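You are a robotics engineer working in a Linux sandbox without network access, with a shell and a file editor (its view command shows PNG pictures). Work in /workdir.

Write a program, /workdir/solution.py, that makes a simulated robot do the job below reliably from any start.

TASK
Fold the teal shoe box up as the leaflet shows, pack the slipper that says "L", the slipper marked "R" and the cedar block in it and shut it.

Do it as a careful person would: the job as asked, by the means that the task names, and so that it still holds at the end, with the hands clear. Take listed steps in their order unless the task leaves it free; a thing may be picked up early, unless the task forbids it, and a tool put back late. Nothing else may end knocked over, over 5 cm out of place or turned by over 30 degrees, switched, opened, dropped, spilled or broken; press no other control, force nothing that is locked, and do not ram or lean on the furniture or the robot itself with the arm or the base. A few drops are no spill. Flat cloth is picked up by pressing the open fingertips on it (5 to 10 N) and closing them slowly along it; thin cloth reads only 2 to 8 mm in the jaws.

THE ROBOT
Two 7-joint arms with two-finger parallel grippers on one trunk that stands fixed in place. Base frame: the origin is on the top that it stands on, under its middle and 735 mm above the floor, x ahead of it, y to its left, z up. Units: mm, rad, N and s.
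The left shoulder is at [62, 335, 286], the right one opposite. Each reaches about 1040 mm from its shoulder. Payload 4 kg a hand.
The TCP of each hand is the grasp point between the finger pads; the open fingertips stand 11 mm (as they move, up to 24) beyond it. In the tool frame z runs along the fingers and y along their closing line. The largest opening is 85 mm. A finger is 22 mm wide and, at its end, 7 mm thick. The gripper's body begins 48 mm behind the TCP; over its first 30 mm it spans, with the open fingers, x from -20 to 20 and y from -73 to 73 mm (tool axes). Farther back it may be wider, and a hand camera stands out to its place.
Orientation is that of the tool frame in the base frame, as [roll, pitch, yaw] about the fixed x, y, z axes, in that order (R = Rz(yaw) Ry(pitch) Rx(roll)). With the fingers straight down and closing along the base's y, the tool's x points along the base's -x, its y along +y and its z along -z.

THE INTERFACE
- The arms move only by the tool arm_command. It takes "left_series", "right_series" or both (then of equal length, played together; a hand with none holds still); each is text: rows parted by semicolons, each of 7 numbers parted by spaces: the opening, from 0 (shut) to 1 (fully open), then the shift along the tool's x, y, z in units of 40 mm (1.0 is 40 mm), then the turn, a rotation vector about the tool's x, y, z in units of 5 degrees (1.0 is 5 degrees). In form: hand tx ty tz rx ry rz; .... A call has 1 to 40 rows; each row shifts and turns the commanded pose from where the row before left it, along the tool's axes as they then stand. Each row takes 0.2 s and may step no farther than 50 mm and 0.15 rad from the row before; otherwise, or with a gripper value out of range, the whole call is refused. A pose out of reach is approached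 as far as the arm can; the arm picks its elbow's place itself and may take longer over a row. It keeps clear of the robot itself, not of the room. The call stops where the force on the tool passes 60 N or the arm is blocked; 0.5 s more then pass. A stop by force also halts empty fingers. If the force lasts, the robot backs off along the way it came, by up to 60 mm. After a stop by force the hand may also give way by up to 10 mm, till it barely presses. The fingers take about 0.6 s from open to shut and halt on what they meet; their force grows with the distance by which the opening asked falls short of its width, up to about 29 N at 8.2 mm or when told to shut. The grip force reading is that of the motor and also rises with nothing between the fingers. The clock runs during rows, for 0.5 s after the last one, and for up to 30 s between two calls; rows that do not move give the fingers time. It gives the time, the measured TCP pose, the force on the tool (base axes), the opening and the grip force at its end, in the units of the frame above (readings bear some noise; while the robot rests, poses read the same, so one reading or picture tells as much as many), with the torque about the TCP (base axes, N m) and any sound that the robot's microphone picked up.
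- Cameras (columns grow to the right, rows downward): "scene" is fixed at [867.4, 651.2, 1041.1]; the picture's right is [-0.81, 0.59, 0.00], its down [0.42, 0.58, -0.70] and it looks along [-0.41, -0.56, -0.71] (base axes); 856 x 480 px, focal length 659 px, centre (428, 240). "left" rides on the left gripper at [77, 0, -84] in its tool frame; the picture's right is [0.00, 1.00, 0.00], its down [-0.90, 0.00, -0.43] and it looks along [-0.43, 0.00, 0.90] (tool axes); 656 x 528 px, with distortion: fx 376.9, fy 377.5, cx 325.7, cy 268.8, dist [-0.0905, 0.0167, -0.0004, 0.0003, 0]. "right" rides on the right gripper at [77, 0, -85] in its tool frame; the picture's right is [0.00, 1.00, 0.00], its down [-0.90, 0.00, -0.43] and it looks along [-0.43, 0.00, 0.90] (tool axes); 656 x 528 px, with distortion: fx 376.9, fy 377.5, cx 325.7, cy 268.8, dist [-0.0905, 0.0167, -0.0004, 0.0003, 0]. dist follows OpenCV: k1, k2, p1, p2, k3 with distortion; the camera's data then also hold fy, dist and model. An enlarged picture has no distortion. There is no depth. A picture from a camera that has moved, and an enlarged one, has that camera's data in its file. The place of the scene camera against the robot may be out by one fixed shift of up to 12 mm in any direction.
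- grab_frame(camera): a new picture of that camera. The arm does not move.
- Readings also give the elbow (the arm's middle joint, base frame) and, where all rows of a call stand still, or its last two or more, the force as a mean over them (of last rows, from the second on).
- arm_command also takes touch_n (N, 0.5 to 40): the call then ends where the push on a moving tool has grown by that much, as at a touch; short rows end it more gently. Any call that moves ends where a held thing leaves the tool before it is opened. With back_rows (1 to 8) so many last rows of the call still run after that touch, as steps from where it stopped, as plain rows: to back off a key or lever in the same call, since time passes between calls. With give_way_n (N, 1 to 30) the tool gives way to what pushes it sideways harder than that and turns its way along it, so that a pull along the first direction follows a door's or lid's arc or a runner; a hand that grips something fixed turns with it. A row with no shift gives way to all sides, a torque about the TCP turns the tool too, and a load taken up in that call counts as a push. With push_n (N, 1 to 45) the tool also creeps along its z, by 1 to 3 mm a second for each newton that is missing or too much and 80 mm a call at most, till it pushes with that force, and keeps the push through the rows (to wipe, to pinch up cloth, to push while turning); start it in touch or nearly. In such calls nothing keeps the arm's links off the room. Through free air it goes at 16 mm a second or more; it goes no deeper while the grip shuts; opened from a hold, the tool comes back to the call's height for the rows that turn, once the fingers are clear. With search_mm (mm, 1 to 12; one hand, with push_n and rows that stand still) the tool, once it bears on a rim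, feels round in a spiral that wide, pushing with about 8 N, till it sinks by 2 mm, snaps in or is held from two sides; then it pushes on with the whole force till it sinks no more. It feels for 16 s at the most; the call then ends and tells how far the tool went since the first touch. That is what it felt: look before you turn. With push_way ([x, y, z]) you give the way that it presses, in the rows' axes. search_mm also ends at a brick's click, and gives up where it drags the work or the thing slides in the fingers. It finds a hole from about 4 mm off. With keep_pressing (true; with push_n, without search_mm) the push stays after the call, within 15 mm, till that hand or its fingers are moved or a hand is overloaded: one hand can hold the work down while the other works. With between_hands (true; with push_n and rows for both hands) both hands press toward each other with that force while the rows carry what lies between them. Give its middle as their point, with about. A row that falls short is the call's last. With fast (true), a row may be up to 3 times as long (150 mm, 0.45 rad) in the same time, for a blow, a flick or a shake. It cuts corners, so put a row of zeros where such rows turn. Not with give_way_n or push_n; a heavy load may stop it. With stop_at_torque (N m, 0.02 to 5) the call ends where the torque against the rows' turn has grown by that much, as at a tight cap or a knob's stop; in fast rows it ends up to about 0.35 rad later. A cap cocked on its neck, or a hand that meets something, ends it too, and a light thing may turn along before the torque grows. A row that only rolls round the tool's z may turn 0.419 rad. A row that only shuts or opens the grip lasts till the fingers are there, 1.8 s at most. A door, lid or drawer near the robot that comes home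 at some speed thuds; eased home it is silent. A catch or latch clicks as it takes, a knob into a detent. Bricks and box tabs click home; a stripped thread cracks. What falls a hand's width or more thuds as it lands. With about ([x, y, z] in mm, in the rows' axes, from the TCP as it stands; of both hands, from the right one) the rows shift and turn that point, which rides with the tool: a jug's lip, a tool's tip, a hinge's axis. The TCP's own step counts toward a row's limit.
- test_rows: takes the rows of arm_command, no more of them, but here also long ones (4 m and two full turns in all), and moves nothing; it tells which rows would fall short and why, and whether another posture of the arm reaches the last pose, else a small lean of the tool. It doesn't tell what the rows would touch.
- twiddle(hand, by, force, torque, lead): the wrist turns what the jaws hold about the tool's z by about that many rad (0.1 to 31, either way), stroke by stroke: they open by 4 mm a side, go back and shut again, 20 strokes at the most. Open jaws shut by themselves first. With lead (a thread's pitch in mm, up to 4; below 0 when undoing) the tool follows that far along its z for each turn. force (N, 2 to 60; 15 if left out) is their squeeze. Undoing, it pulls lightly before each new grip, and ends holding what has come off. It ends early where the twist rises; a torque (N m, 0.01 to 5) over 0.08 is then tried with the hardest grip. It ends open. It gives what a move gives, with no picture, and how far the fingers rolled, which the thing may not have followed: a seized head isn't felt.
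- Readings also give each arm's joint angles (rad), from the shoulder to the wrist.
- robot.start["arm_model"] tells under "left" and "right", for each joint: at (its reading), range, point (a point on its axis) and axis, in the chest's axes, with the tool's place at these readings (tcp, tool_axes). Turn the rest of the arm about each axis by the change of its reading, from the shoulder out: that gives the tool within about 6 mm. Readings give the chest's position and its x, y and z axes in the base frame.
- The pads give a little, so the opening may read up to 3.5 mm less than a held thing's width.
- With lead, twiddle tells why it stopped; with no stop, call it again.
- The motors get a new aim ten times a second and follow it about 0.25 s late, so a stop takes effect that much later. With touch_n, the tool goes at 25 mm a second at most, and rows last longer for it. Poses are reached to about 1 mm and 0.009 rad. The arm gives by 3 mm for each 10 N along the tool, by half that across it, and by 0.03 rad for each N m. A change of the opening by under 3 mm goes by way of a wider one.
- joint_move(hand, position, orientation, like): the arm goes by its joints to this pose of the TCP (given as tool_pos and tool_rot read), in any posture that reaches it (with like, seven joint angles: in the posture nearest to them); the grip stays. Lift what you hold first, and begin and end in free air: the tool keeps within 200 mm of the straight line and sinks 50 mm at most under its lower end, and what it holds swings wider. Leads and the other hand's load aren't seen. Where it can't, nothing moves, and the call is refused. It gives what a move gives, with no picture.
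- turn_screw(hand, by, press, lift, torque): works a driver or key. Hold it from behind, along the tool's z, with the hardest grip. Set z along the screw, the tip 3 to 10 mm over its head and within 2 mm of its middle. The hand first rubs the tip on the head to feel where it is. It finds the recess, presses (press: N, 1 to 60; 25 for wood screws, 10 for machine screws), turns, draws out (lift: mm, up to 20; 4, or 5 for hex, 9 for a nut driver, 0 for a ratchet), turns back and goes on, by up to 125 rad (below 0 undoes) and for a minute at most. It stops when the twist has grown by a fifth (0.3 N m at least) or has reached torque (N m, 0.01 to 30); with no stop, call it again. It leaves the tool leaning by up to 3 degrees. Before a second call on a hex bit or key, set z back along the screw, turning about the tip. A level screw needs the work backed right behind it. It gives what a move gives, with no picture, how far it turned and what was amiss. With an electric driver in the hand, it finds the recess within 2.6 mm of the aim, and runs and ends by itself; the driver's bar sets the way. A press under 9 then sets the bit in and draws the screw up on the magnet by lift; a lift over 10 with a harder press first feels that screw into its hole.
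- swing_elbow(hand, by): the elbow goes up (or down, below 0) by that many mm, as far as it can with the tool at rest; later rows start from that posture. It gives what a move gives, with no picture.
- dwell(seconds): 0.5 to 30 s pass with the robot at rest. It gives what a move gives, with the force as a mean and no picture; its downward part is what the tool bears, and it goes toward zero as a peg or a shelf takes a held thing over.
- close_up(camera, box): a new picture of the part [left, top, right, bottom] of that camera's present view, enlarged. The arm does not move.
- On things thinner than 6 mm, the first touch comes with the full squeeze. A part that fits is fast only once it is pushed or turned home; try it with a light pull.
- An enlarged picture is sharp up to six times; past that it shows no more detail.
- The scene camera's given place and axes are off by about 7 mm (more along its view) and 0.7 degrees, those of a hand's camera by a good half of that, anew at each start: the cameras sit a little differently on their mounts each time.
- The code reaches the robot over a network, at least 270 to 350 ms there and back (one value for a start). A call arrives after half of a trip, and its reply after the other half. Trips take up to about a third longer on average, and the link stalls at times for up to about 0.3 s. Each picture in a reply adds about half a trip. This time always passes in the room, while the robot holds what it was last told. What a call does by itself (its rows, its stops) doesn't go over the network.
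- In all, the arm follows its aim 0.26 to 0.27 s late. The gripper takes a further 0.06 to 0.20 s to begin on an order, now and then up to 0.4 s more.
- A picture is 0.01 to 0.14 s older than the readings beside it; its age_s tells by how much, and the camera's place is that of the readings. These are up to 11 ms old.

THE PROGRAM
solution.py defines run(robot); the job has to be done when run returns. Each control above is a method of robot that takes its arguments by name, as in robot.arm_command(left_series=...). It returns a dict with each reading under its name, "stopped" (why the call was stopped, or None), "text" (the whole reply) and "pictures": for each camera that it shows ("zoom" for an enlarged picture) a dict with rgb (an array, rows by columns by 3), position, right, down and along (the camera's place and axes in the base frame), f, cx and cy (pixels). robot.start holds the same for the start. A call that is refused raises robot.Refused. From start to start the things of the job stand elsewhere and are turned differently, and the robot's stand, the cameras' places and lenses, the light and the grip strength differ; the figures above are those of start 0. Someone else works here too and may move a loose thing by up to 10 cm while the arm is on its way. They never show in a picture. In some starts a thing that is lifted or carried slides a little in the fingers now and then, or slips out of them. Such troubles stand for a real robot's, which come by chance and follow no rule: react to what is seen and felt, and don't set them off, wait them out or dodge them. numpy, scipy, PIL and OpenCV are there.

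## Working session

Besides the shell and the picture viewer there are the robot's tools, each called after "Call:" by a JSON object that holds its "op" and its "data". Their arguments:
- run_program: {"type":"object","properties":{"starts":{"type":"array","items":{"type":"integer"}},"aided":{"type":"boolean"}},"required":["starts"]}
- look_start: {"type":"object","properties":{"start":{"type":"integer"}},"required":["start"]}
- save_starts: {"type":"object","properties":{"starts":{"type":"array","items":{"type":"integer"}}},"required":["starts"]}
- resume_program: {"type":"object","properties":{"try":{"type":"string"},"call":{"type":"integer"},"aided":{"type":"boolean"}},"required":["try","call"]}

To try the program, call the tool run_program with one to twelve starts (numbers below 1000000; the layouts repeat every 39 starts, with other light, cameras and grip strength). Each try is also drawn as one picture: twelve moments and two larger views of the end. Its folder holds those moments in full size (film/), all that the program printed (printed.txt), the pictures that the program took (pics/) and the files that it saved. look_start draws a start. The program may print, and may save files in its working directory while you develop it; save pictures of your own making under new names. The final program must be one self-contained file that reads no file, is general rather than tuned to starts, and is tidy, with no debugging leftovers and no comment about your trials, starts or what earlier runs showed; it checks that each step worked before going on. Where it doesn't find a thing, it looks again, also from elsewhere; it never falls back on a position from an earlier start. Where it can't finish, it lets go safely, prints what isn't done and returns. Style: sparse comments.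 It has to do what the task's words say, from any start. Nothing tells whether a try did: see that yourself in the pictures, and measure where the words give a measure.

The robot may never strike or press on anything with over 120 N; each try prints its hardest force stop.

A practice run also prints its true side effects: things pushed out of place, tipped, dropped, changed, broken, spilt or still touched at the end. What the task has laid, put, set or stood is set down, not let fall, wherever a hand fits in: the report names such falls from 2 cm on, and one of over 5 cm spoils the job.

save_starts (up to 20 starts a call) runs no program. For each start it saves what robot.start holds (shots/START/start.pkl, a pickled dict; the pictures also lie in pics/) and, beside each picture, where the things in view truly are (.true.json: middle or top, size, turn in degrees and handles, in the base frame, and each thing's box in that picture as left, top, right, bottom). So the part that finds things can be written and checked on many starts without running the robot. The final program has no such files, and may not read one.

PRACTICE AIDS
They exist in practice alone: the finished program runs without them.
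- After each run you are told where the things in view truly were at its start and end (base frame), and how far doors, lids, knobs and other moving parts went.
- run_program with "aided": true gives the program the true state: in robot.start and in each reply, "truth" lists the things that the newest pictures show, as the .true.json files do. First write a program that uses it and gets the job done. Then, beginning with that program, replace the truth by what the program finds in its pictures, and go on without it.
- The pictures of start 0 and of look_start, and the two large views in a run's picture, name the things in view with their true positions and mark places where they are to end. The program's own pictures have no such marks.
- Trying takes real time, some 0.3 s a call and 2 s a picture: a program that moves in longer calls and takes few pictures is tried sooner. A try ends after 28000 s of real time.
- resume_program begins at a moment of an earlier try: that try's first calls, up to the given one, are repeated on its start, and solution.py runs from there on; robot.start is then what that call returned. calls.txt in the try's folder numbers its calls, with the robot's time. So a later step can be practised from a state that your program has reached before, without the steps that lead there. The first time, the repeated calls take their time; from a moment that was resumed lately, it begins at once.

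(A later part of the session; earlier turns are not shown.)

```bash
cd /workdir && cat src/f_bench.py src/h_main.py
```

```text
# ---------------------------------------------------------------- the bench

THINGS = {'slipper L': SLIPPER, 'slipper R': SLIPPER, 'cedar block': BLOCK}
BOARD = 8.0


def looks(target, distance, bearings, leans):
    """Poses that put the target in the open part of the hand's picture."""
    sight = vec(77, 0, -85) + distance * vec(-sin(18), 0, cos(18))
    attitudes = {(side, lean): attitude(side, lean, side) for side in bearings for lean in leans}
    return Role({key: [[Pose(target - R @ sight, R, STROKE)]] for key, R in attitudes.items()})


def front_pinches(ys, low=34, gap=50):
    poses = {(y, camera): tip_at(vec(HALF_DEPTH, y, low), attitude(camera), gap) for y in ys for camera in (90, -90)}
    return Role({key: [[raised(pose, 150)], [pose]] for key, pose in poses.items()})


def oblong(x0, x1, y):
    return at_height(mirrored([(x1, y), (x0, y)]), 0)


class Bench:
    """What is known of the box, the things and the table, and the moves that all steps share."""

    def __init__(self, robot):
        self.rig = Rig(robot)
        self.eyes, self.planner = Eyes(self.rig), Planner(self.rig)
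        self.box, self.angles, self.fixed, self.views = None, {}, set(), []
        self.things, self.packed, self.board, self.edge = {}, [], None, None

    def faces(self, angles=(), place=None):
        return (place or self.box)(outlines({**self.angles, **dict(angles)}))

    def fix(self, angles):
        self.angles.update(angles)
        self.fixed.update(angles)

    def card(self):
        return scatter(outlines(self.angles))

    def obstacles(self):
        points = [scatter(place(THINGS[name].faces)) for name, place in self.things.items()]
        points += [self.box(self.card())] if self.box else []
        return np.vstack([FIXTURES] + [np.c_[p, np.full(len(p), 8)] for p in points])

    def off_board(self, points):
        place, half = self.board
        return (np.abs(place.local(np.array(points))[:, :2]) - half).max(1).min()

    # Moving

    def enter(self, variants, place, hands=HANDS, busy=False, clear=False):
        obstacles = self.obstacles() if clear else FIXTURES
        if busy:
            obstacles = np.vstack([obstacles, self.rig.balls(other(hands[0]))])
        merit, choices = self.planner.cast(variants, place, obstacles, hands)
        self.planner.enter(choices if merit > -0.1 else None, place, self.obstacles(), busy)
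        return choices

    def stage(self, variants):
        """Brings the hands over the box and makes sure that it still stands where it did."""
        for _ in range(3):
            choices, before = self.enter(variants, self.box), self.box
            if self.in_place([choice.hand for choice in choices]):
                return choices
            self.inspect()
            if self.box.apart(before) < 8:
                break
        return self.enter(variants, self.box)

    def do(self, choices, stroke, step=30, swing=0.13):
        stopped = self.rig.play({choice.hand: self.box(choice.strokes[stroke]) for choice in choices}, step, swing)
        if stopped:
            raise Failed(stopped)

    def lower(self, choices, stroke=1, above_all=HEIGHT + 15):
        """Runs a stroke that ends among things, feeling its way for the last part."""
        rig = self.rig
        paths = {c.hand: densify([rig.aim[c.hand]] + self.box(c.strokes[stroke]), 12, 0.1) for c in choices}
        free = min(sum(tip_of(pose)[2] > above_all for pose in path[:-1]) for path in paths.values())
        if free > 1:
            rig.play({hand: path[:free][::-3][::-1] for hand, path in paths.items()})
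        if rig.play({hand: path[free:] for hand, path in paths.items()}, touch_n=8):
            raise Failed('a hand met something on its way down')

    def pinch(self, *hands):
        if self.rig.grip(0, *hands) < 1.2:
            raise Failed('the fingers missed the card')

    def release(self, hand, gap=45, height=150):
        self.rig.grip(gap, hand)
        self.rig.move(hand, raised(self.rig.aim[hand], height))

    def withdraw(self):
        """Sets down what the hands hold, lets go and takes them out of the work."""
        rig = self.rig
        for hand in HANDS:
            if rig.aim[hand].gap == 0 and rig.pose[hand].gap > 15:
                rig.move(hand, raised(rig.aim[hand], 4), touch_n=3, carrying=True)
            if rig.pose[hand].gap > 1:
                rig.grip(min(STROKE, rig.pose[hand].gap + 20), hand)
            out = drawn_back(rig.aim[hand], 50 if rig.tip(hand)[2] < 250 else 0)
            rig.move(hand, out, above(out, 170), step=20)

    def shift(self, places):
        """Slides the box through these places, by its front wall."""
        choice, = self.stage([[self.hauling(places)]])
        path = [place(moved(choice.strokes[1][0], gap=0)) for place in places]
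        self.lower([choice])
        self.pinch(choice.hand)
        self.rig.move(choice.hand, *path, step=20, swing=0.08, carrying=True)
        self.box = places[-1]
        self.release(choice.hand, 36)
        self.inspect()

    def hauling(self, places):
        role = front_pinches((35, -35), *((52, 36) if self.packed else (34, 50)))
        return Role({key: strokes + [[self.box.local(place(strokes[1][0])) for place in places]]
                     for key, strokes in role.items()})

    def feels_table(self, x):
        card = self.box(self.card())
        bare = [vec(x, y, 0) for y in sorted(range(-600, 600, 50), key=abs)]
        bare = [point for point in bare if min(cdist([point[:2]], card[:, :2]).min(), self.off_board([point])) > 45]
        role = Role({(point[1], camera): [[tip_at(point + EZ * z, attitude(camera))] for z in (120, 15, -5)]
                     for point in bare for camera in (90, -90)})
        if self.planner.cast([[role]], WORLD)[0] < 0:
            return False
        choice, = self.enter([[role]], WORLD)
        over, near, below = sum(choice.strokes, [])
        self.rig.move(choice.hand, near)
        touched = self.rig.move(choice.hand, below, touch_n=5) or self.rig.force[choice.hand][2] > 5
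        self.rig.move(choice.hand, over)
        return bool(touched)

    def feel_edge(self):
        """Feels how far ahead the table reaches, as far as that matters."""
        sure = int(self.box.c[0]) + 27
        x = next(filter(self.feels_table, range(440, sure, -26)), sure)
        for stride in (13, 6) * (x < 400):
            x += stride * self.feels_table(x + stride)
        self.edge = x - 7

    # Looking

    def look(self, hands, target, distance, bearings=range(0, 360, 45)):
        choice, = self.enter([[looks(target, distance, bearings, (0, 15, 30))]], WORLD, hands, clear=True)
        return self.eyes.view(choice.hand, target)

    def roam(self, hints):
        """Views from above: of the hinted points first, then of the whole table."""
        for target in [*hints, *(vec(280, y, 0) for y in (300, -300, 0, 550))]:
            try:
                yield self.look(HANDS, target, 420)
            except Failed:
                continue

    def find_blank(self):
        first = [self.eyes.view(camera, vec(300, self.rig.pose[camera].p[1], 0)) for camera in HANDS]
        first.append(self.eyes.view('scene', vec(300, 0, 0)))
        for view in itertools.chain([None], self.roam([])):
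            first += [view] if view else []
            (score, place), = spot(first, BLANK, 1, 8)
            if score > 0.3:
                break
        else:
            raise Failed('the blank is not to be seen')
        self.planner.widen(place.c[None], 450)
        views, middle = [], np.maximum(place(vec(-50, 0, 0)), (240, -np.inf, 0))
        for hand in HANDS:
            side = bearing(middle - self.rig.arm[hand].shoulder)
            for way in (-90, 90):
                views.append(self.look([hand], middle, 470, [side + way * k for k in (1, 0.7, 1.3, 0.4, 1.6)]))
        self.box, share = self.eyes.calibrate(views, spot(views, BLANK, 1, 8)[0][1])
        if share < 0.6:
            raise Failed('the blank does not look as the leaflet shows it')
        return first + views

    def sightings(self, view, shape, middle=(300, 0), size=(450, 900)):
        """The places of all things of that shape that are plain to see in the view."""
        found = []
        for score, rough in spot([view], shape, 3, 3, middle, size):
            if score > 0.5:
                z = BOARD if self.board is None or self.off_board([rough.c]) < 0 else 0
                values, share = fit([view], shape.colour, lambda v, z=z: Place(*v, z)(shape.faces),
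                                    vec(*rough.c[:2], rough.angle), vec(10, 10, 10))
                if share > 0.55:
                    found.append(Place(*values, z))
        return found

    def find_things(self, glimpses=()):
        """Finds the things that are not packed yet; of two slippers, the L has the lesser letter."""
        glimpses = glimpses or [self.eyes.view('scene', self.box.c)]
        rough = sorted((hit for view in glimpses for shape in (SLIPPER, BLOCK) for hit in spot([view], shape, 1, 5)),
                       key=lambda hit: -hit[0])
        hints = []
        for point in [place.c for place in self.things.values()] + [place.c for score, place in rough if score > 0.5]:
            hints += [point] * all(np.linalg.norm(point - hint) > 120 for hint in hints)
        wanted, found = [name for name in THINGS if name not in self.packed], {}
        for view in self.roam(hints):
            for shape in (SLIPPER, BLOCK):
                for place in self.sightings(view, shape):
                    letter = place(np.array([(x, y, 5) for x in range(-68, -40) for y in range(-10, 11)]))
                    known = found.setdefault(shape.colour, [])
                    if not self.holds(place) and all(np.linalg.norm(place.c - seen.c) > 30 for _, seen in known):
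                        known.append((np.mean(view.sample(view.light, letter) > 0.6), place))
            names = {colour: [name for name in wanted if THINGS[name].colour == colour] for colour in ('black', 'cedar')}
            if all(len(found.get(colour, [])) >= len(names[colour]) for colour in names):
                self.things = {name: place for colour in found
                               for name, (_, place) in zip(names[colour], sorted(found[colour], key=lambda hit: hit[0]))}
                return
        raise Failed('not all things to be packed are to be seen')

    def holds(self, place):
        x, y, _ = np.abs(self.box.local(place.c))
        return self.angles.get('back', 0) > 80 and x < HALF_DEPTH and y < HALF_WIDTH

    def survey(self):
        self.find_things(self.find_blank())
        points = np.vstack([scatter(place(THINGS[name].faces)) for name, place in self.things.items()])
        middle, size, angle = cv2.minAreaRect(np.float32(points[:, :2]))
        self.board = Place(*middle, angle), 0.62 * vec(*size)
        self.planner.widen(points, 115)

    def refined(self, views, place):
        names = [name for name in self.angles if name not in self.fixed]

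        def model(values):
            return self.faces(zip(names, values[3:]), Place(*values[:3]))

        guess = vec(*place.c[:2], place.angle, *(self.angles[name] for name in names))
        values, share = fit(views, 'teal', model, guess, vec(8, 8, 3, *[4] * len(names)))
        return Place(*values[:3]), dict(zip(names, values[3:])), share

    def in_place(self, cameras):
        place, _, share = self.refined([self.eyes.view(camera, self.box.c) for camera in cameras], self.box)
        return share > 0.5 and place.apart(self.box) < 12

    def contents(self, colour):
        """The area (mm²) of that colour seen within the box's rim at the last inspection."""
        rim = [self.box(oblong(-68, 68, 98) + HEIGHT * EZ)]
        return np.mean([(view.draw(rim) & view.open & view.masks[colour]).sum() * view.grain ** 2 for view in self.views])

    def sought(self, views):
        """The place near the known one where the box best covers what shows its colour."""
        def worth(values):
            return support(views, 'teal', Place(*values)(faces))

        faces, found = outlines(self.angles), []
        for twist in (0, -35, 35):
            values = vec(*self.box.c[:2], self.box.angle + twist)
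            for size in (40, 40, 40, 20, 20, 10, 10, 5, 5):
                values = max((values + size * vec(x, y, a / 3) for x, y, a in itertools.product((0, -1, 1), repeat=3)), key=worth)
            found.append(values)
        return Place(*max(found, key=worth))

    def inspect(self, doubts=()):
        """Looks at the box from both sides; of each doubt's sets of crease angles (the expected one first) it takes the likeliest."""
        tall = self.angles.get('back', 0) > 60
        target, leans = (vec(-40, 0, 110), (25, 15, 5)) if tall else (vec(0, 0, 20), (12, 4))
        for attempt in range(3):
            bearings = ((65, 80, 50, 35, 100) if tall else (105, 90, 120, 45, 20))[attempt:]
            self.enter([[looks(target, 435, [s * b for b in bearings], leans) for s in SIDES]], self.box, clear=True)
            views = [self.eyes.view(hand, self.box(target)) for hand in HANDS]
            for lost in (False, True):
                place = self.sought(views + [self.eyes.view('scene', self.box.c)]) if lost else self.box
                for options in list(doubts) * 2:
                    worth = [support(views, 'teal', self.faces(option, place)) for option in options]
                    self.angles.update(options[0 if worth[0] > max(worth) - 150 else np.argmax(worth)])
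                place, angles, share = self.refined(views, place)
                if share > 0.7 - 0.1 * attempt:
                    self.box, self.views = place, views
                    self.angles.update(angles)
                    return
        raise Failed('the box does not look as it should')


# ---------------------------------------------------------------- the job

def places_for(bench, step):
    """Places with room for the step, well spread, the handiest first."""
    def remoteness(values):
        x, y, angle = values
        return np.linalg.norm(vec(x - 345, y / 3, 2 * angle)) + 3 * max(0, x + 50 - bench.edge)

    card, given = bench.card(), []
    grid = sorted(itertools.product(range(285, 406, 10), range(-330, 200, 15), range(-30, 31, 5)), key=remoteness)
    for margin, values in itertools.product((10, 3, -8), grid):
        place = Place(*values)
        if all(place.apart(earlier) > 24 for earlier in given) and step.room(place, card) >= margin:
            given.append(place)
            yield place


def make_room(bench, steps):
    """Slides the box, if need be, to a place that suits the first of the steps and as many after it as may be."""
    now, card = steps[0].merit(bench.box), bench.card()
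    if now >= FAIR:
        return
    best, way = (now + 0.03, 0), None
    for place in itertools.islice(places_for(bench, steps[0]), 60):
        score = (min(steps[0].merit(place), GOOD), 0)
        if score[0] == GOOD:
            score = (GOOD, len(list(itertools.takewhile(lambda step: step.merit(place) >= FAIR + 0.03, steps[1:]))))
        if score > best:
            vias = (place, Place(*place.c[:2], bench.box.angle), Place(*bench.box.c[:2], place.angle))
            ways = [[a.toward(b, t) for a, b in ((bench.box, via), (via, place)) if a is not b for t in (0.25, 0.5, 0.75, 1)]
                    for via in vias]
            ways.sort(key=lambda way: -min(15, *(bench.off_board(stop(card[card[:, 2] < 45])) for stop in way)))
            if bench.planner.cast([[bench.hauling(ways[0])]], bench.box)[0] > 0:
                best, way = score, ways[0]
        if best == (GOOD, len(steps) - 1):
            break
    if way:
        bench.shift(way)


def carry_out(bench, steps, movable=True):
    """Works the steps off the list, each till it is seen to be done."""
    while steps:
        step = steps[0]
        while not step.done():
            if step.tried == step.tries:
                raise Failed(f'{step.tries} attempts have failed')
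            try:
                if movable:
                    make_room(bench, steps)
                step.act()
            except Failed as trouble:
                print(f'{step.name}: {trouble}')
                bench.withdraw()
            step.tried += 1
            step.review()
        steps.remove(step)


def run(robot):
    bench, toes = Bench(robot), []
    front = [FrontWall(bench)]
    tray = [BackEars(bench), *(FrontEar(bench, s) for s in SIDES), InnerWalls(bench),
            *(OuterWall(bench, s) for s in SIDES), Walls(bench)]
    lid = [*(Pack(bench, name, toes) for name in THINGS), Flap(bench), Shut(bench)]
    try:
        bench.survey()
        carry_out(bench, front, movable=False)
        bench.feel_edge()
        carry_out(bench, tray)
        bench.fix({'back': 86, **rolled(*SIDES)})
        bench.inspect()
        carry_out(bench, lid)
        print('The box is folded, packed and shut.')
    except (Failed, robot.Refused) as trouble:
        left = dict.fromkeys(step.name for step in front + tray + lid)
        print(f'Stopped, as {trouble}. Not done: {", ".join(left)}.')
        with suppress(robot.Refused):
            bench.withdraw()
```

```bash
cd /workdir && sed -n 1,480p src/g_steps.py
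```

```text
# ---------------------------------------------------------------- the steps

FLAT_GROUND = scatter([oblong(-150, 150, 205), oblong(-85, 85, 275), oblong(-20, 20, 295), oblong(-365, -150, 165)])
CREASED_GROUND = scatter([oblong(-80, 80, 186), oblong(-20, 20, 208), oblong(-365, -80, 165)])
GENTLY = 7.5
BACK_CREASE, HINGE = vec(-HALF_DEPTH, 0, CARD / 2), vec(-80, 0, 74.3)


def face(point, out, flip=0, lean=0):
    """Shut fingers that stand beyond the point, at the bearing out, and touch it with their flat side."""
    return tip_at(point + turn(EZ, out) @ EX * 11 + EZ * 6.5 * abs(sin(lean)), attitude(out + flip, lean, 0))


def edge_arc(crease, length, angles, lap, bite=3):
    """Where fingers go that follow a panel's edge, biting into it and reaching below it by lap."""
    return [(crease + (length - bite) * cos(a) + 1.5 * sin(a), length * sin(a) - lap) for a in angles]


def back_arc(crease, radius, angles):
    """Where fingers go that push on a panel's outer side."""
    return [(crease + radius * cos(a) + 1.5 * sin(a), 1.5 + radius * sin(a) - 1.5 * cos(a)) for a in angles]


def lid_axes(rise):
    """Along the lid and out of its inner side, when it has risen so far from lying behind the box."""
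    return vec(-cos(rise), 0, sin(rise)), vec(sin(rise), 0, cos(rise))


def holding_down(x, y):
    poses = {(camera, lean): tip_at(vec(x, y + np.sign(y) * abs(lean), 9 + 11 * abs(sin(lean))), attitude(camera, lean, camera))
             for lean in (0, 15, -15, 28, -28) for camera in range(0, 360, 45 if lean else 90)}
    return Role({key: [[raised(pose, 150)], [pose]] for key, pose in poses.items()})


def either(name, angles):
    return [{name: angle} for angle in angles]


def rolled(*sides):
    return {(name, s): 90 for name in ('outer', 'top', 'inner', 'front ear', 'back ear') for s in sides}


def side_doubts(s, outers, bends, reversed_too=False):
    """The bend of a side wall's double crease gathers in one of its two lines."""
    return [{('outer', s): outer, ('top', s): top, ('inner', s): bend - top}
            for outer in outers for bend in bends for top in (0.9 * bend, 0.1 * bend, -35)[:2 + reversed_too]]


class Step:
    """A part of the job. Its phases list the roles it needs, ground is the room it takes, rests must be over the table."""
    name, rests, ground, tries = '', oblong(30, 30, 0), FLAT_GROUND, 4

    def __init__(self, bench, side=0):
        self.bench, self.rig, self.side, self.tried = bench, bench.rig, side, 0

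    def angle(self, name):
        return self.bench.angles.get(name, 0)

    def room(self, place, card):
        bench, ground = self.bench, place(self.ground)
        solid = place(np.vstack([self.ground[self.ground[:, 0] > -140], card[card[:, 2] > 20]]))
        return min(bench.edge - place(self.rests)[:, 0].max(), bench.off_board(ground),
                   clearance(np.c_[solid, np.full(len(solid), 10)], FIXTURES),
                   ground[:, 1].min() - bench.planner.span[0], bench.planner.span[1] - ground[:, 1].max())

    def merit(self, place):
        room = self.room(place, self.bench.card())
        merit = 1 if room >= 0 else room / 100
        for variants in self.needs(place):
            if merit > -0.2:
                merit = min(merit, self.bench.planner.cast(variants, place)[0])
        return merit

    def needs(self, place):
        return self.phases

    def doubts(self):
        return []

    def review(self):
        self.bench.inspect(self.doubts())


class FrontWall(Step):
    name = 'front wall'

    @cached_property
    def phases(self):
        def prying(s):
            def at(y, points, flip):
                return [face(vec(x, s * y, z), 0, flip) for x, z in points]

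            return Role({flip: [
                at(-30, [(154, 150)], flip), at(-30, [(154, 6)], flip), at(-30, [(156, 38), (156, 6)], flip),
                at(-30, edge_arc(74, 73, (62, 72, 82, 65), 13, 0) + [(132, 45)], flip)
                + at(45, [(136, 40)] + edge_arc(74, 73, (45, 60, 75), 13, 0) + back_arc(74, 60, (90, 110, 130)), flip),
                at(45, back_arc(74, 52, (145, 155, 165, 172)), flip),
                at(45, back_arc(74, 52, (150, 120, 95, 70)) + [(100, 150)], flip)] for flip in (0, 180)})

        return [[[prying(s), holding_down(-30, -62 * s)] for s in SIDES]]

    def act(self):
        bench, rig = self.bench, self.rig
        worker, holder = bench.stage(self.phases[0])
        bench.lower([worker, holder], above_all=45)
        rig.push(holder.hand, -EZ, 30, keep=True)
        if self.angle('front') < 13:
            self.pry(worker.hand, 0, 40, 0.5 if self.tried % 2 else 2.5, 12)
            bench.do([worker], 2, 12)
        self.pry(worker.hand, np.clip(self.angle('front'), 15, 52), 56, 13, 5)
        bench.do([worker], 3, 7)
        bench.do([worker], 4, 4)
        rig.move(worker.hand, moved(rig.aim[worker.hand], -EZ * np.clip(rig.tip(worker.hand)[2] - 11.5, 0, 10)), step=2)
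        bench.do([worker], 5, 20)
        rig.move(holder.hand, raised(rig.aim[holder.hand], 150))

    def pry(self, hand, start, end, lap, newtons):
        """Presses against the wall's edge and lifts it by friction."""
        def edge(angle):
            return HEIGHT * (out * (cos(angle) - 1) + EZ * sin(angle))

        rig, out = self.rig, self.bench.box.R[:, 0]
        rig.move(hand, raised(moved(rig.aim[hand], edge(start)), edge(start)[2] - lap), step=4)
        rig.push(hand, -out, newtons)
        rig.push(hand, -out, newtons, [moved(rig.aim[hand], edge(a) - edge(start)) for a in np.arange(start, end, 1.5)])

    def doubts(self):
        return [either('front', range(0, 100, 8))] + [either(('front ear', s), range(-60, 20, 10)) for s in SIDES]

    def done(self):
        return self.angle('front') > 87 - 2 * self.tried


class Paired(Step):
    """A step for both sides at once, whose forces cancel; for one side alone the other hand holds the box."""

    @cached_property
    def phases(self):
        return [[[self.role(s) for s in SIDES]]]

    def act(self):
        bench = self.bench
        left = [s for s in SIDES if not self.side_done(s)]
        choices = bench.stage(self.phases[0] if left[1:] else [[self.role(left[0]), front_pinches([-35 * left[0]], 14)]])
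        workers, holders = choices[:len(left)], choices[len(left):]
        for holder in holders:
            bench.lower([holder])
            bench.pinch(holder.hand)
        bench.lower(workers, above_all=45)
        for stroke, step in enumerate(self.speeds, 2):
            bench.do(workers, stroke, step)
        for holder in holders:
            bench.release(holder.hand)

    def done(self):
        return all(self.side_done(s) for s in SIDES)


class BackEars(Paired):
    name, speeds = 'back ears', (3, 15, 5, 7, 25)

    def role(self, s):
        strokes = [[(184, 150)], [(184, 5)],
                   [(184, -2), (171, -2)] + edge_arc(101, 70, (8, 16, 24, 32, 38), 1.5, 0), [(179, 30), (179, 1)],
                   [(171, 1)] + edge_arc(102, 70, (18, 26, 34, 42), 11, 0),
                   back_arc(105, 46, (68, 90, 115, 135, 150, 165, 172)), back_arc(105, 46, (150, 120, 85)) + [(125, 150)]]
        return Role({lean: [[face(vec(-104, s * y, z), 90 * s, 0, lean) for y, z in stroke] for stroke in strokes]
                     for lean in (0, 12, 22)})

    def doubts(self):
        return [either(('back ear', s), range(88, -1, -11)) for s in SIDES]

    def side_done(self, s):
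        return self.angle(('back ear', s)) > 70


class FrontEar(Step):
    name = 'front ears'

    @cached_property
    def phases(self):
        s = self.side

        def on(camera, angles, z=28):
            return [tip_at(vec(HALF_DEPTH, EAR_CREASE * s, z) + 45 * vec(-sin(a), s * cos(a), 0)
                           + vec(cos(a), s * sin(a), 0) * (1.5 + 12 * (abs(cos(a)) + abs(sin(a)))), attitude(camera))
                    for a in angles]

        sweeping = Role({camera: [on(camera, [-80], 150), on(camera, [-80]), on(camera, (-55, -30, 0, 30, 60, 90, 120, 145, 168)),
                                  on(camera, (145, 115, 80)) + on(camera, [80], 150)] for camera in (90 * s, 0, 180)})
        return [[[sweeping, front_pinches([-70 * s], 11)]]]

    def act(self):
        bench = self.bench
        worker, holder = bench.stage(self.phases[0])
        bench.lower([worker, holder])
        bench.pinch(holder.hand)
        if bench.edge - self.rig.tip(holder.hand)[0] > 15:
            self.rig.push(holder.hand, -EZ, 20, keep=True)
        bench.do([worker], 2, 10)
        bench.do([worker], 3, 20)
        bench.release(holder.hand, 50)

    def doubts(self):
        return [either(('front ear', self.side), (87, 60, 45, 30, 15, 0, -20, -40))]

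    def done(self):
        return self.angle(('front ear', self.side)) > 72


class InnerWalls(Paired):
    name, rests, speeds = 'inner side walls', oblong(20, 20, 280), (4, 3, 15, 6, 10, 20)

    def role(self, s):
        rising = [(HALF_WIDTH + 76.5 * cos(outer) + 75.5 * cos(outer + bend), 76.5 * sin(outer) + 75.5 * sin(outer + bend) - 9.5)
                  for outer, bend in ((0, 25), (8, 33), (13, 42), (14, 55), (12, 70), (5, 85))]
        strokes = [[(270, 150)], [(270, 5)], [(269, -2), (257, -2)], edge_arc(186, 74, range(0, 43, 7), 1.5),
                   [(257, 36), (265, 15), (265, 2)], [(256, 2)] + rising,
                   edge_arc(184, 54, (110, 130, 145, 160, 172), 0), [(140, 30), (165, 55), (200, 60), (200, 150)]]
        return Role({flip: [[face(vec(0, s * y, z), 90 * s, flip) for y, z in stroke] for stroke in strokes] for flip in (0, 180)})

    def doubts(self):
        return [side_doubts(s, [0], range(90, -1, -10)) for s in SIDES]

    def side_done(self, s):
        return self.angle(('top', s)) + self.angle(('inner', s)) > 72


class OuterWall(Step):
    """Bends an outer side wall up just so far that a finger fits under it."""
    name, ground, bent = 'outer side walls', CREASED_GROUND, False

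    @cached_property
    def phases(self):
        s = self.side

        def strokes(camera):
            def at(a, gap=0):
                R = attitude(camera, -a / 4, 90 * s)
                return Pose(vec(0, s * (HALF_WIDTH + 74.5 * cos(a)), 1.5 + HEIGHT * sin(a)) - R[:, 2] * 66, R, gap)

            return [[raised(at(0, 60), 160)], [at(0, 60)], [at(a) for a in range(0, 45, 11)], [at(30), at(16)],
                    [raised(at(16, 60), 160)]]

        return [[[Role({camera: strokes(camera) for camera in (0, 180)}), holding_down(-10, -25 * s)]]]

    def act(self):
        bench, rig = self.bench, self.rig
        worker, holder = bench.stage(self.phases[0])
        bench.lower([worker, holder])
        rig.push(holder.hand, -EZ, 20, keep=True)
        bench.pinch(worker.hand)
        bench.do([worker], 2, 6)
        bench.pinch(worker.hand)
        self.bent, bench.angles['outer', self.side] = True, 15
        bench.do([worker], 3, 10)
        rig.grip(60, worker.hand)
        bench.do([worker], 4)
        bench.do([holder], 0)

    def doubts(self):
        return [side_doubts(self.side, [15] if self.bent else [0, 8], (80, 90, 68))]

    def done(self):
        return self.bent


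def on_side(s, y, z, tilt, gap, lean=15):
    """A hand astride a side wall, placed by the tip of its outer finger."""
    R = attitude(0, tilt, 90 * s) @ turn(EY, -lean)
    return tip_at(vec(0, s * y, z), R, gap, (0, np.sign(R[1, 1] * s) * gap / 2, 0))


class Walls(Step):
    """Raises the back wall by its ears, then rolls each side wall over the ears till its tabs click home."""
    name, rests, ground, tries = 'back and side walls', oblong(-18, -18, 60), CREASED_GROUND, 6

    @staticmethod
    def lifting(s, stops):
        """Each swing goes a little too far and comes back, so that one grip alone can hold the wall."""
        def strokes(camera, lean):
            found = []
            for start, end in zip(stops, stops[1:]):
                R = attitude(camera, min(lean, 64 - end / 3) + start - end, 0)
                grasp = Pose(BACK_CREASE + turn(EY, start) @ vec(-42, EAR_CREASE * s, 48) - 10 * R[:, 2], R, 0)
                found += [[moved(grasp, gap=24 if found else 40)],
                          [swung(grasp, BACK_CREASE, a - start) for a in (*np.linspace(start, min(end + 5, stops[-1]), 6), end)]]
            return [[raised(found[0][0], 190)]] + found

        return Role({way: strokes(*way) for way in ((0, 20), (0, 13), (0, 28), (180, 36), (180, 44), (180, 52))}, [hand_at(s)])

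    def raising(self):
        start, sides = self.angle('back'), sorted(SIDES, key=lambda s: self.angle(('outer', s)))
        if start > 35:
            return [[self.lifting(sides[0], (start, 91))]]
        return [[self.lifting(s, np.linspace(start, 91, 4)) for s in sides]]

    @staticmethod
    def rolling(s, start=0):
        def strokes(ahead):
            def at(y, z, tilt, gap, lean=ahead):
                return on_side(s, y, z, tilt, gap, lean)

            arc = [(108 + 65 * cos(a) + 2 * sin(a), 65 * sin(a) - 4 + a / 18 + ahead / 8, 41) for a in np.linspace(max(20, start), 90, 8)]
            y, z, _ = arc[0]
            return [[at(y + 56, 140, 30, 85)], [at(y + 52, z + 51, 33, 85), at(y + 22, z - 13, 40, 85)],
                    [at(y + 5, z - 13, 40, 85)] + [at(*values, 85) for values in arc],
                    [at(110, 66, 40, 77), at(110, 64, 38, 70), at(110, 62, 36, 62), at(110, 62, 35, 56)]
                    + [at(110, 54, 25, 54), at(110, 45, 12, 52), at(110, 36, 0, 50, 12), at(115, 23, -8, 48, 15)],
                    [at(115 - 5 * t, 23 - 6 * t, 8 * t - 8, 48 - 42 * t, 15) for t in np.linspace(0, 1, 13)] + [at(105, 17, 0, 0, 15)]]

        return Role({ahead: strokes(ahead) for ahead in (0, 10, 18)}, [hand_at(s)])

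    @cached_property
    def phases(self):
        return [self.raising(), [[self.rolling(1)]], [[self.rolling(-1)]]]

    def room(self, place, card):
        """The lid must not lie under the robot's feet, which would hold it down."""
        return min(super().room(place, card), cdist(place(card)[:, :2], FEET).min() - FOOT_RADIUS + 6)

    def loose(self):
        return [s for s in SIDES if ('outer', s) not in self.bench.fixed]

    def standing(self):
        return [s for s in SIDES if self.angle(('outer', s)) > 80 and self.angle(('top', s)) + self.angle(('inner', s)) > 165]

    def act(self):
        bench, rig, standing = self.bench, self.rig, self.standing()
        if standing:
            sides = [s for s in standing if s in self.loose()] or standing
            s = sides[self.tried % len(sides)]
            holder, = bench.stage([[Role({0: [[on_side(s, 123, z, 0, 36)] for z in (160, 24)]}, [hand_at(s)])]])
            bench.lower([holder])
        else:
            s = -self.raise_back()
            self.roll(s)
        self.seat(s, 4 if standing[1:] else 2)
        if not standing[1:]:
            rig.push(hand_at(s), -EZ, 15, keep=True)
            if not standing:
                self.leave_ear(hand_at(-s))
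            self.roll(-s)
            self.seat(-s, rig.clicks + 2)
        rig.grip(40, *HANDS)
        rig.play({hand: [above(rig.aim[hand], 170)] for hand in HANDS})

    def raise_back(self):
        """Between swings the hands take turns to grip anew; returns the side on which the wall is left held up."""
        bench, rig = self.bench, self.rig
        holder, *helpers = choices = bench.stage(self.raising())
        bench.lower(choices, above_all=HEIGHT + 35)
        bench.pinch(*(choice.hand for choice in choices))
        bench.do(choices, 2, 30, 0.06)
        for stroke in range(3, len(holder.strokes), 2):
            for choice in choices:
                rig.grip(24, choice.hand)
                bench.do([choice], stroke)
                bench.pinch(choice.hand)
            bench.do(choices, stroke + 1, 30, 0.06)
        for helper in helpers:
            self.leave_ear(helper.hand)
        rig.push(holder.hand, -EZ, 15, keep=True)
        bench.angles['back'] = 88
        return SIDES[HANDS.index(holder.hand)]

    def back_is_up(self, hand):
        """Ears that turn in the fingers leave the wall low and draw the box forward."""
        bench = self.bench
        view = bench.eyes.view(hand, bench.box.c)
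        worth = [view.support('teal', [face + 0.85 * lag * bench.box.R[:, 0] for face in bench.faces({'back': 88 - lag})])
                 for lag in (0, 25, 50, 85)]
        return worth[0] > max(worth) - 500

    def leave_ear(self, hand):
        self.rig.grip(35, hand)
        out = moved(drawn_back(self.rig.aim[hand], 65), 30 * EZ)
        self.rig.move(hand, out, above(out, 170))

    def roll(self, s):
        bench, rig, hand = self.bench, self.rig, hand_at(s)
        choice, = bench.enter([[self.rolling(s, self.angle(('outer', s)))]], bench.box, [hand], busy=True)
        if not self.standing() and not self.back_is_up(hand):
            raise Failed('the back wall has not come up')
        bench.lower([choice])
        for stroke, step in enumerate((6, 5, 3), 2):
            bench.do([choice], stroke, step, 0.07)
        if not 7 < rig.pose[hand].gap < 36:
            raise Failed('the side wall did not fold over the ears')
        bench.angles.update(rolled(s))

    def cinch(self, s):
        """The tabs drag on the bottom of the box; rocking the shut hand outward lifts them along."""
        def at(y, z, tilt, gap=0):
            return self.bench.box(on_side(s, y, z, tilt, gap))

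        rig, hand = self.rig, hand_at(s)
        rock = [at(107, 18, -7), *(at(109 + 2 * t, 17, 15 * t - 7) for t in np.linspace(0, 1, 10))]
        rig.move(hand, *[at(105, 17, 0)] * 3, step=3)
        for _ in range(4):
            if rig.pose[hand].gap > 11.5:
                rig.move(hand, *[at(111, 19, -7, rig.pose[hand].gap + 6)] * 2, *rock, *[at(105, 17, 0)] * 3, step=3, swing=0.07)

    def seat(self, s, clicks):
        """Bears on the wall with the palm while the fingers guide its tabs over their slots."""
        def at(z, gap):
            return self.bench.box(on_side(s, 105 + gap / 2, z, 0, gap))

        rig, hand = self.rig, hand_at(s)
        for low in (-4, 3, -5):
            self.cinch(s)
            rig.move(hand, *[at(18, 14)] * 2, *[at(16, 9)] * 3, step=3)
            rig.move(hand, *[at(low, 9)] * 2, step=2)
            for gap in (12.5, 9, 5, 14, 18):
                if rig.clicks < clicks:
                    rig.move(hand, *[at(low, gap)] * 3)
            if rig.clicks >= clicks:
                self.bench.fix(rolled(s))
                break
        rig.move(hand, at(-6, GENTLY), at(12, GENTLY), step=4)

    def doubts(self):
        sides = [[rolled(s)] + side_doubts(s, range(8, 90, 10), range(60, 160, 15), True) for s in self.loose()]
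        return [either('back', range(85, 0, -6))] + lid_doubts(range(-12, 13, 6)) + sides

    def done(self):
        return len(self.standing()) == 2 and self.angle('back') > 75 and (self.rig.clicks >= 4 or self.tried > 4)


def side_pinches(s):
    return Role({(x, camera): [[tip_at(vec(x, 105 * s, z), attitude(camera), 36)] for z in (160, 54)]
                 for x in (20, 45) for camera in (0, 180)}, [hand_at(s)])


def lid_doubts(lids=range(-75, 30, 6)):
    return [[{'lid': lid, 'flap': flap} for lid in lids for flap in (0, 30, 60)], either('flap', range(-10, 75, 7)),
            *(either(('wing', s), (0, -15, 15, 30, 45, 60)) for s in SIDES)]


class Pack(Step):
    """Lays a thing in the box: the slippers head to toe, the block on the heel of the first."""
    rests, ground, tries = oblong(42, 42, 0), scatter([oblong(-100, 100, 165)]), 6
    ROWS = {'slipper L': (-31, 10, 18), 'slipper R': (25, 10, -14), 'cedar block': (-24, 11, 12)}

    def __init__(self, bench, name, toes):
        super().__init__(bench)
        self.name, self.shape, self.toes = name, THINGS[name], toes
        self.before, self.heading = np.inf, 1
        self.hold, self.width, self.area = (vec(32, 0, 6), 61, 3000) if self.shape is SLIPPER else (vec(0, 0, 4), 30, 700)

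    def spots(self):
        """Where along its row the thing may lie, and which way it then points."""
        if not self.toes:
            return [(0, 90), (0, -90)]
        return [(0, -90 * self.toes[0])] if self.shape is SLIPPER else [(-42 * self.toes[0], a) for a in (90, -90)]

    def role(self, place):
        source, (x, z, roll), role = self.bench.things[self.name], self.ROWS[self.name], Role()
        for lean, camera, (y, yaw) in itertools.product((0, 15, -15, 28, -28), (0, 180), self.spots()):
            grasp = tip_at(self.hold + EZ * 11 * abs(sin(lean)), attitude(camera, lean, 0), self.width)
            R = turn(EY, roll) @ turn(EZ, yaw)
            pick, put = place.local(source(moved(grasp, gap=STROKE))), Pose(R @ grasp.p + vec(x, y, z), R @ grasp.R, 0)
            out, along = pick.p[:2]
            beside = tip_at(vec(max(out, 35), np.clip(along, -270, 270) if out > 0 else 270 * np.sign(along), 108), put.R)
            lifted = raised(moved(pick, gap=0), 65 if abs(along) > 240 else 108)
            role[lean, camera, yaw] = [[drawn_back(pick, 150)], [pick], [lifted, beside, tip_at(vec(20, put.p[1], 108), put.R)],
                                       [raised(put, 105), moved(put, -8 * EZ)],
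                                       [drawn_back(put, 60), raised(drawn_back(put, 60), 170)]]
        return role

    def needs(self, place):
        return [[[self.role(place)]]]

    def act(self):
        bench, rig = self.bench, self.rig
        self.before = bench.contents(self.shape.colour)
        choice, = bench.enter(self.needs(bench.box)[0], bench.box)
        hand, known = choice.hand, bench.things[self.name]
        seen = bench.sightings(bench.eyes.view(hand, known.c), self.shape, known.c[:2], (150, 150))
        seen += [Place(*p.c[:2], p.angle + 180, p.c[2]) for p in seen if self.shape is BLOCK]
```

```bash
cd /workdir && sed -n 480,700p src/g_steps.py; cat P.sh; cat F.sh; cat mk.py
```

```text
        seen += [Place(*p.c[:2], p.angle + 180, p.c[2]) for p in seen if self.shape is BLOCK]
        if not seen or min(map(known.apart, seen)) > 40:
            raise Failed('it is not where it was')
        bench.things[self.name] = min(seen, key=known.apart)
        choice = choice._replace(strokes=self.role(bench.box)[choice.key])
        bench.lower([choice], above_all=60)
        if not 0.4 * self.width < rig.grip(0, hand) < self.width + 12:
            raise Failed('the fingers missed it')
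        _, _, carry, put, leave = bench.box(choice.strokes)
        self.heading = int(np.sign(choice.key[2]))
        stopped = rig.move(hand, *carry, step=30, carrying=True)
        if not stopped and (self.tried > 1 or bench.in_place([hand])):
            rig.move(hand, *put, step=10, touch_n=3, carrying=True)
        if rig.pose[hand].gap < 10:
            raise Failed('it slipped out of the fingers')
        if stopped or rig.tip(hand)[2] > HEIGHT - 12:
            rig.move(hand, above(rig.aim[hand], 108), *carry[::-1][-1 if stopped else 0:], step=30, carrying=True)
            raise Failed(stopped or 'it does not go into the box')
        rig.grip(min(STROKE, rig.pose[hand].gap + 9), hand)
        rig.move(hand, *(moved(pose, gap=rig.aim[hand].gap) for pose in leave))

    def review(self):
        bench = self.bench
        bench.inspect()
        if bench.contents(self.shape.colour) > self.before + self.area:
            self.toes.append(self.heading)
            bench.packed.append(self.name)
            del bench.things[self.name]
        else:
            bench.find_things()

    def done(self):
        return self.name in self.bench.packed


class LidStep(Step):
    rests, ground = oblong(50, 50, 0), scatter([oblong(-90, 90, 125)])

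    @property
    def rise(self):
        return self.angle('back') + self.angle('lid')


class Flap(LidStep):
    """Bends the tuck flap over and leaves the lid standing upright."""
    name = 'tuck flap'

    def needs(self, place):
        rise, bend = self.rise, self.angle('flap')
        low, high = min(rise, 64), min(100 + max(0, 80 - rise) * (0.25 + 0.5 * self.tried), 120)
        over = 70 + 6 * self.tried if bend < 24 else 10 if bend > 46 else bend

        def bending(s):
            def at(rise, lean, camera, gap=0, far=58):
                R = attitude(camera, lean, 0)
                return Pose(HINGE + LID_DEPTH * lid_axes(rise)[0] + 40 * s * EY - far * R[:, 2], R, gap)

            def strokes(lean, camera):
                def arc(a, b):
                    return [at(*values, camera) for values in np.linspace(a, b, 6)]

                grasp = at(rise - 0.12 * (90 - rise - bend + lean), lean, camera, STROKE)
                bent, upright = (low, over + low - 90), (high, high - 55)
                return [[drawn_back(grasp, 70)], [grasp], arc((rise, lean), bent), arc(bent, upright) + arc(upright, (88, 33)),
                        [at(88, 33, camera, 40, 120)]]

            along = max(rise + bend - 90, -15)
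            return Role({(lean, camera): strokes(lean, camera) for lean in (along, max(along, 0)) for camera in (90 * s, -90 * s)})

        return [[[bending(s), side_pinches(-s)] for s in SIDES]]

    def act(self):
        bench = self.bench
        worker, holder = bench.stage(self.needs(bench.box)[0])
        bench.lower([holder])
        self.rig.grip(GENTLY, holder.hand)
        bench.do([worker], 1, 20)
        bench.pinch(worker.hand)
        bench.do([worker], 2, 20, 0.1)
        bench.do([worker], 3, 15, 0.1)
        self.rig.grip(40, worker.hand)
        bench.do([worker], 4)
        bench.angles.update({'lid': 0, 'flap': 33})
        bench.release(holder.hand, 36, 160)

    def doubts(self):
        return lid_doubts()

    def done(self):
        return 74 < self.rise < 100 and 22 < self.angle('flap') < 48


class Shut(LidStep):
    """Steers the wings into the box, then the flap, and presses the lid home."""
    name, AJAR = 'shutting the lid', 135

    def steering(self, s, rise):
        def at(rise, bend, gap=0):
            along, inward = lid_axes(rise)
            wing = s * EY * cos(bend) + inward * sin(bend)
            z, x = -(along * cos(13) + wing * sin(13)), wing * cos(13) - along * sin(13)
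            return Pose(HINGE + s * WING_CREASE * EY + 113 * along + 51 * wing - 12 * z, np.array([x, np.cross(z, x), z]).T, gap)

        bend = self.angle(('wing', s))
        grasp, end = at(rise, bend, 50), at(self.AJAR, 91)
        out = drawn_back(end, 30).p
        leave = [Pose(out + vec(0, s * y, z), turn(EY, a) @ end.R, 16) for y, z, a in ((0, 0, -6), (80, 10, -15), (80, 110, -45))]
        return Role({0: [[drawn_back(grasp, 50)], [grasp], [at(rise, a) for a in np.linspace(bend, 94, 6)],
                         [at(a, 94) for a in np.linspace(rise, self.AJAR, 8)] + [end], leave]})

    @staticmethod
    def tucking(s, ajar, flap):
        def strokes(lean, camera):
            def at(rise, bend, far=40):
                along, inward = lid_axes(rise)
                point = HINGE + 25 * s * EY + along * (LID_DEPTH + far * cos(bend) + 1.5 * sin(bend))
                return tip_at(point + inward * (far * sin(bend) - 1.5 * cos(bend)), R, 60, (0, np.sign(R[0, 1]) * 30, 0))

            R = attitude(camera, lean, 0)
            end, top = at(164, 110, 34), tip_at(vec(42, 0, 160), attitude(camera))
            return [[raised(at(ajar, flap), 260)], [at(ajar, flap + 3)],
                    [at(*values) for values in np.linspace((ajar + 2, flap), (145, 118), 6)] + [at(152, 118), at(158, 118, 37), end],
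                    [moved(end, vec(12, 0, 5), STROKE), moved(end, vec(20, 0, 75), STROKE), moved(top, gap=STROKE)] + [top] * 4
                    + [raised(top, 125)], [raised(top, 95)]]

        return Role({(lean, camera): strokes(lean, camera) for lean in (20, 12) for camera in (90 * s, -90 * s)})

    @staticmethod
    def backing(s):
        role = Role()
        for side, lean, camera in itertools.product((0, 20, -20, 32, -32), (-10, 0), (90, -90)):
            R = turn(EX, -side) @ attitude(camera, lean, 0)
            pose = tip_at(vec(-108, 25 * s + 20 * R[1, 2], 55), R)
            role[side, lean, camera] = [[raised(pose, 220)], [pose], [moved(pose, 18 * EX)], [pose, raised(pose, 200)]]
        return role

    @staticmethod
    def firming(x, y, over):
        return Role({(lean, camera): [[tip_at(vec(x, y, z), attitude(camera, lean, bearing((x, y))))] for z in (170, over)]
                     for lean in (0, 8) for camera in (0, 90, -90)})

    def tucks(self, ajar=AJAR, flap=33):
        return [[self.tucking(s, ajar, flap), self.backing(s)] for s in SIDES]

    @cached_property
    def phases(self):
        return [[[self.steering(s, 85) for s in SIDES]], self.tucks()]

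    def act(self):
        bench = self.bench
        if self.rise < 115:
            self.tuck(*self.steer())
        elif self.rise < 160:
            choices = bench.stage(self.tucks(min(self.rise, 145), min(self.angle('flap'), 50)))
            bench.do(choices, 1, 15)
            self.tuck(*choices)
        else:
            self.firm([self.firming(42, 0, 125)])
        self.firm([self.firming(0, 104 * s, 90) for s in SIDES])

    def steer(self):
        """Brings the wings between the side walls; then the hands change over, one by one, to tuck the flap."""
        bench, tucks = self.bench, self.phases[1]
        wings = bench.stage([[self.steering(s, self.rise) for s in SIDES]])
        bench.do(wings, 1, 20)
        bench.pinch(*HANDS)
        bench.do(wings, 2, 15, 0.12)
        bench.do(wings, 3, 10, 0.06)
        bench.angles.update(self.state(self.AJAR, 33, 90))
        casts = [bench.planner.cast([roles], bench.box, hands=[wing.hand]) for roles, wing in zip(tucks, wings)]
        choices = max(casts, key=lambda cast: cast[0])[1]
        if not choices:
            raise Failed('the flap is out of reach')
        for choice in choices:
            self.rig.grip(16, choice.hand)
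            bench.do([wing for wing in wings if wing.hand == choice.hand], 4)
            bench.planner.enter([choice], bench.box, bench.obstacles(), busy=True)
            bench.do([choice], 1, 15)
        return choices

    def tuck(self, tucker, backer):
        bench = self.bench
        bench.do([backer], 2, 8)
        bench.do([tucker], 2, 5)
        bench.do([tucker], 3, 15)
        self.press(tucker.hand, bench.box(tucker.strokes[4][0]))
        bench.angles.update(self.state(179, 88, 90))
        self.rig.move(tucker.hand, raised(self.rig.aim[tucker.hand], 200))
        bench.do([backer], 3)

    def firm(self, roles):
        for choice in self.bench.enter([roles], self.bench.box):
            self.bench.do([choice], 1)
            self.press(choice.hand, self.rig.aim[choice.hand])
            self.bench.do([choice], 0)

    def press(self, hand, over):
        self.rig.move(hand, raised(over, HEIGHT - 1), step=4, touch_n=12)
        if self.rig.tip(hand)[2] > HEIGHT + 12:
            raise Failed('the lid does not go down')
        self.rig.push(hand, -EZ, 15)
        self.rig.move(hand, over)

    def state(self, rise, flap, wings):
        return {'lid': rise - self.angle('back'), 'flap': flap, ('wing', 1): wings, ('wing', -1): wings}

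    def doubts(self):
        return [[self.state(rise, flap, wings) for rise in range(179, 40, -6) for flap in (88, 60, 33) for wings in (90, 45)],
                either('flap', range(88, 0, -12)), *(either(('wing', s), range(90, -1, -15)) for s in SIDES)]

    def done(self):
        return self.rise > 168 and min(self.angle(name) for name in ('flap', ('wing', 1), ('wing', -1))) > 75


sh /workdir/S.sh $1 | grep -v " s0.9[0-9] \| s1.00 \|heard: click, click$\|survey\|SHUTTING THE LID $\|SIDE WALLS $" | cut -c1-170
cd /workdir; python3 fake.py "$@" | sed 's/err0.[0-9] //; s/ p[0-9]* j/ j/; s/ | c[0-9]*//; s/ [0-9]*s cpu/ cpu/; s/ [a-zA-Z]\{2\}0\.[23][0-9]//g; s/ [a-zA-Z]\{2\}0\.1[5-9]//g; s/ edge433//; s/ {[0-9] w[^}]*}//' | cut -c1-330
"""mk.py [RUN CALL] [extra.py...]: builds the development solution.py; mk.py final: the plain one."""
import sys,glob,pickle,os
os.chdir('/workdir'); a=sys.argv[1:]
src=''.join(open(f).read() for f in sorted(glob.glob('src/*.py')))
if a[:1]!=['final']:
    extra=[x for x in a if x.endswith('.py')]; a=[x for x in a if x not in extra]; res=None
    if a:
        d=glob.glob(f'runs/{int(a[0]):03d}_*'+(f't{a[2]}' if a[2:] else ''))[0]; S=pickle.load(open(d+'/snaps.pkl','rb')); res=(int(a[1]),S[int(a[1])]); print(d)
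    src+=f'\nRESUME = {res!r}\n'+open('dev/wrap.py').read()+''.join(open(x).read() for x in extra)
open('solution.py','w').write(src); compile(src,'s','exec')
```

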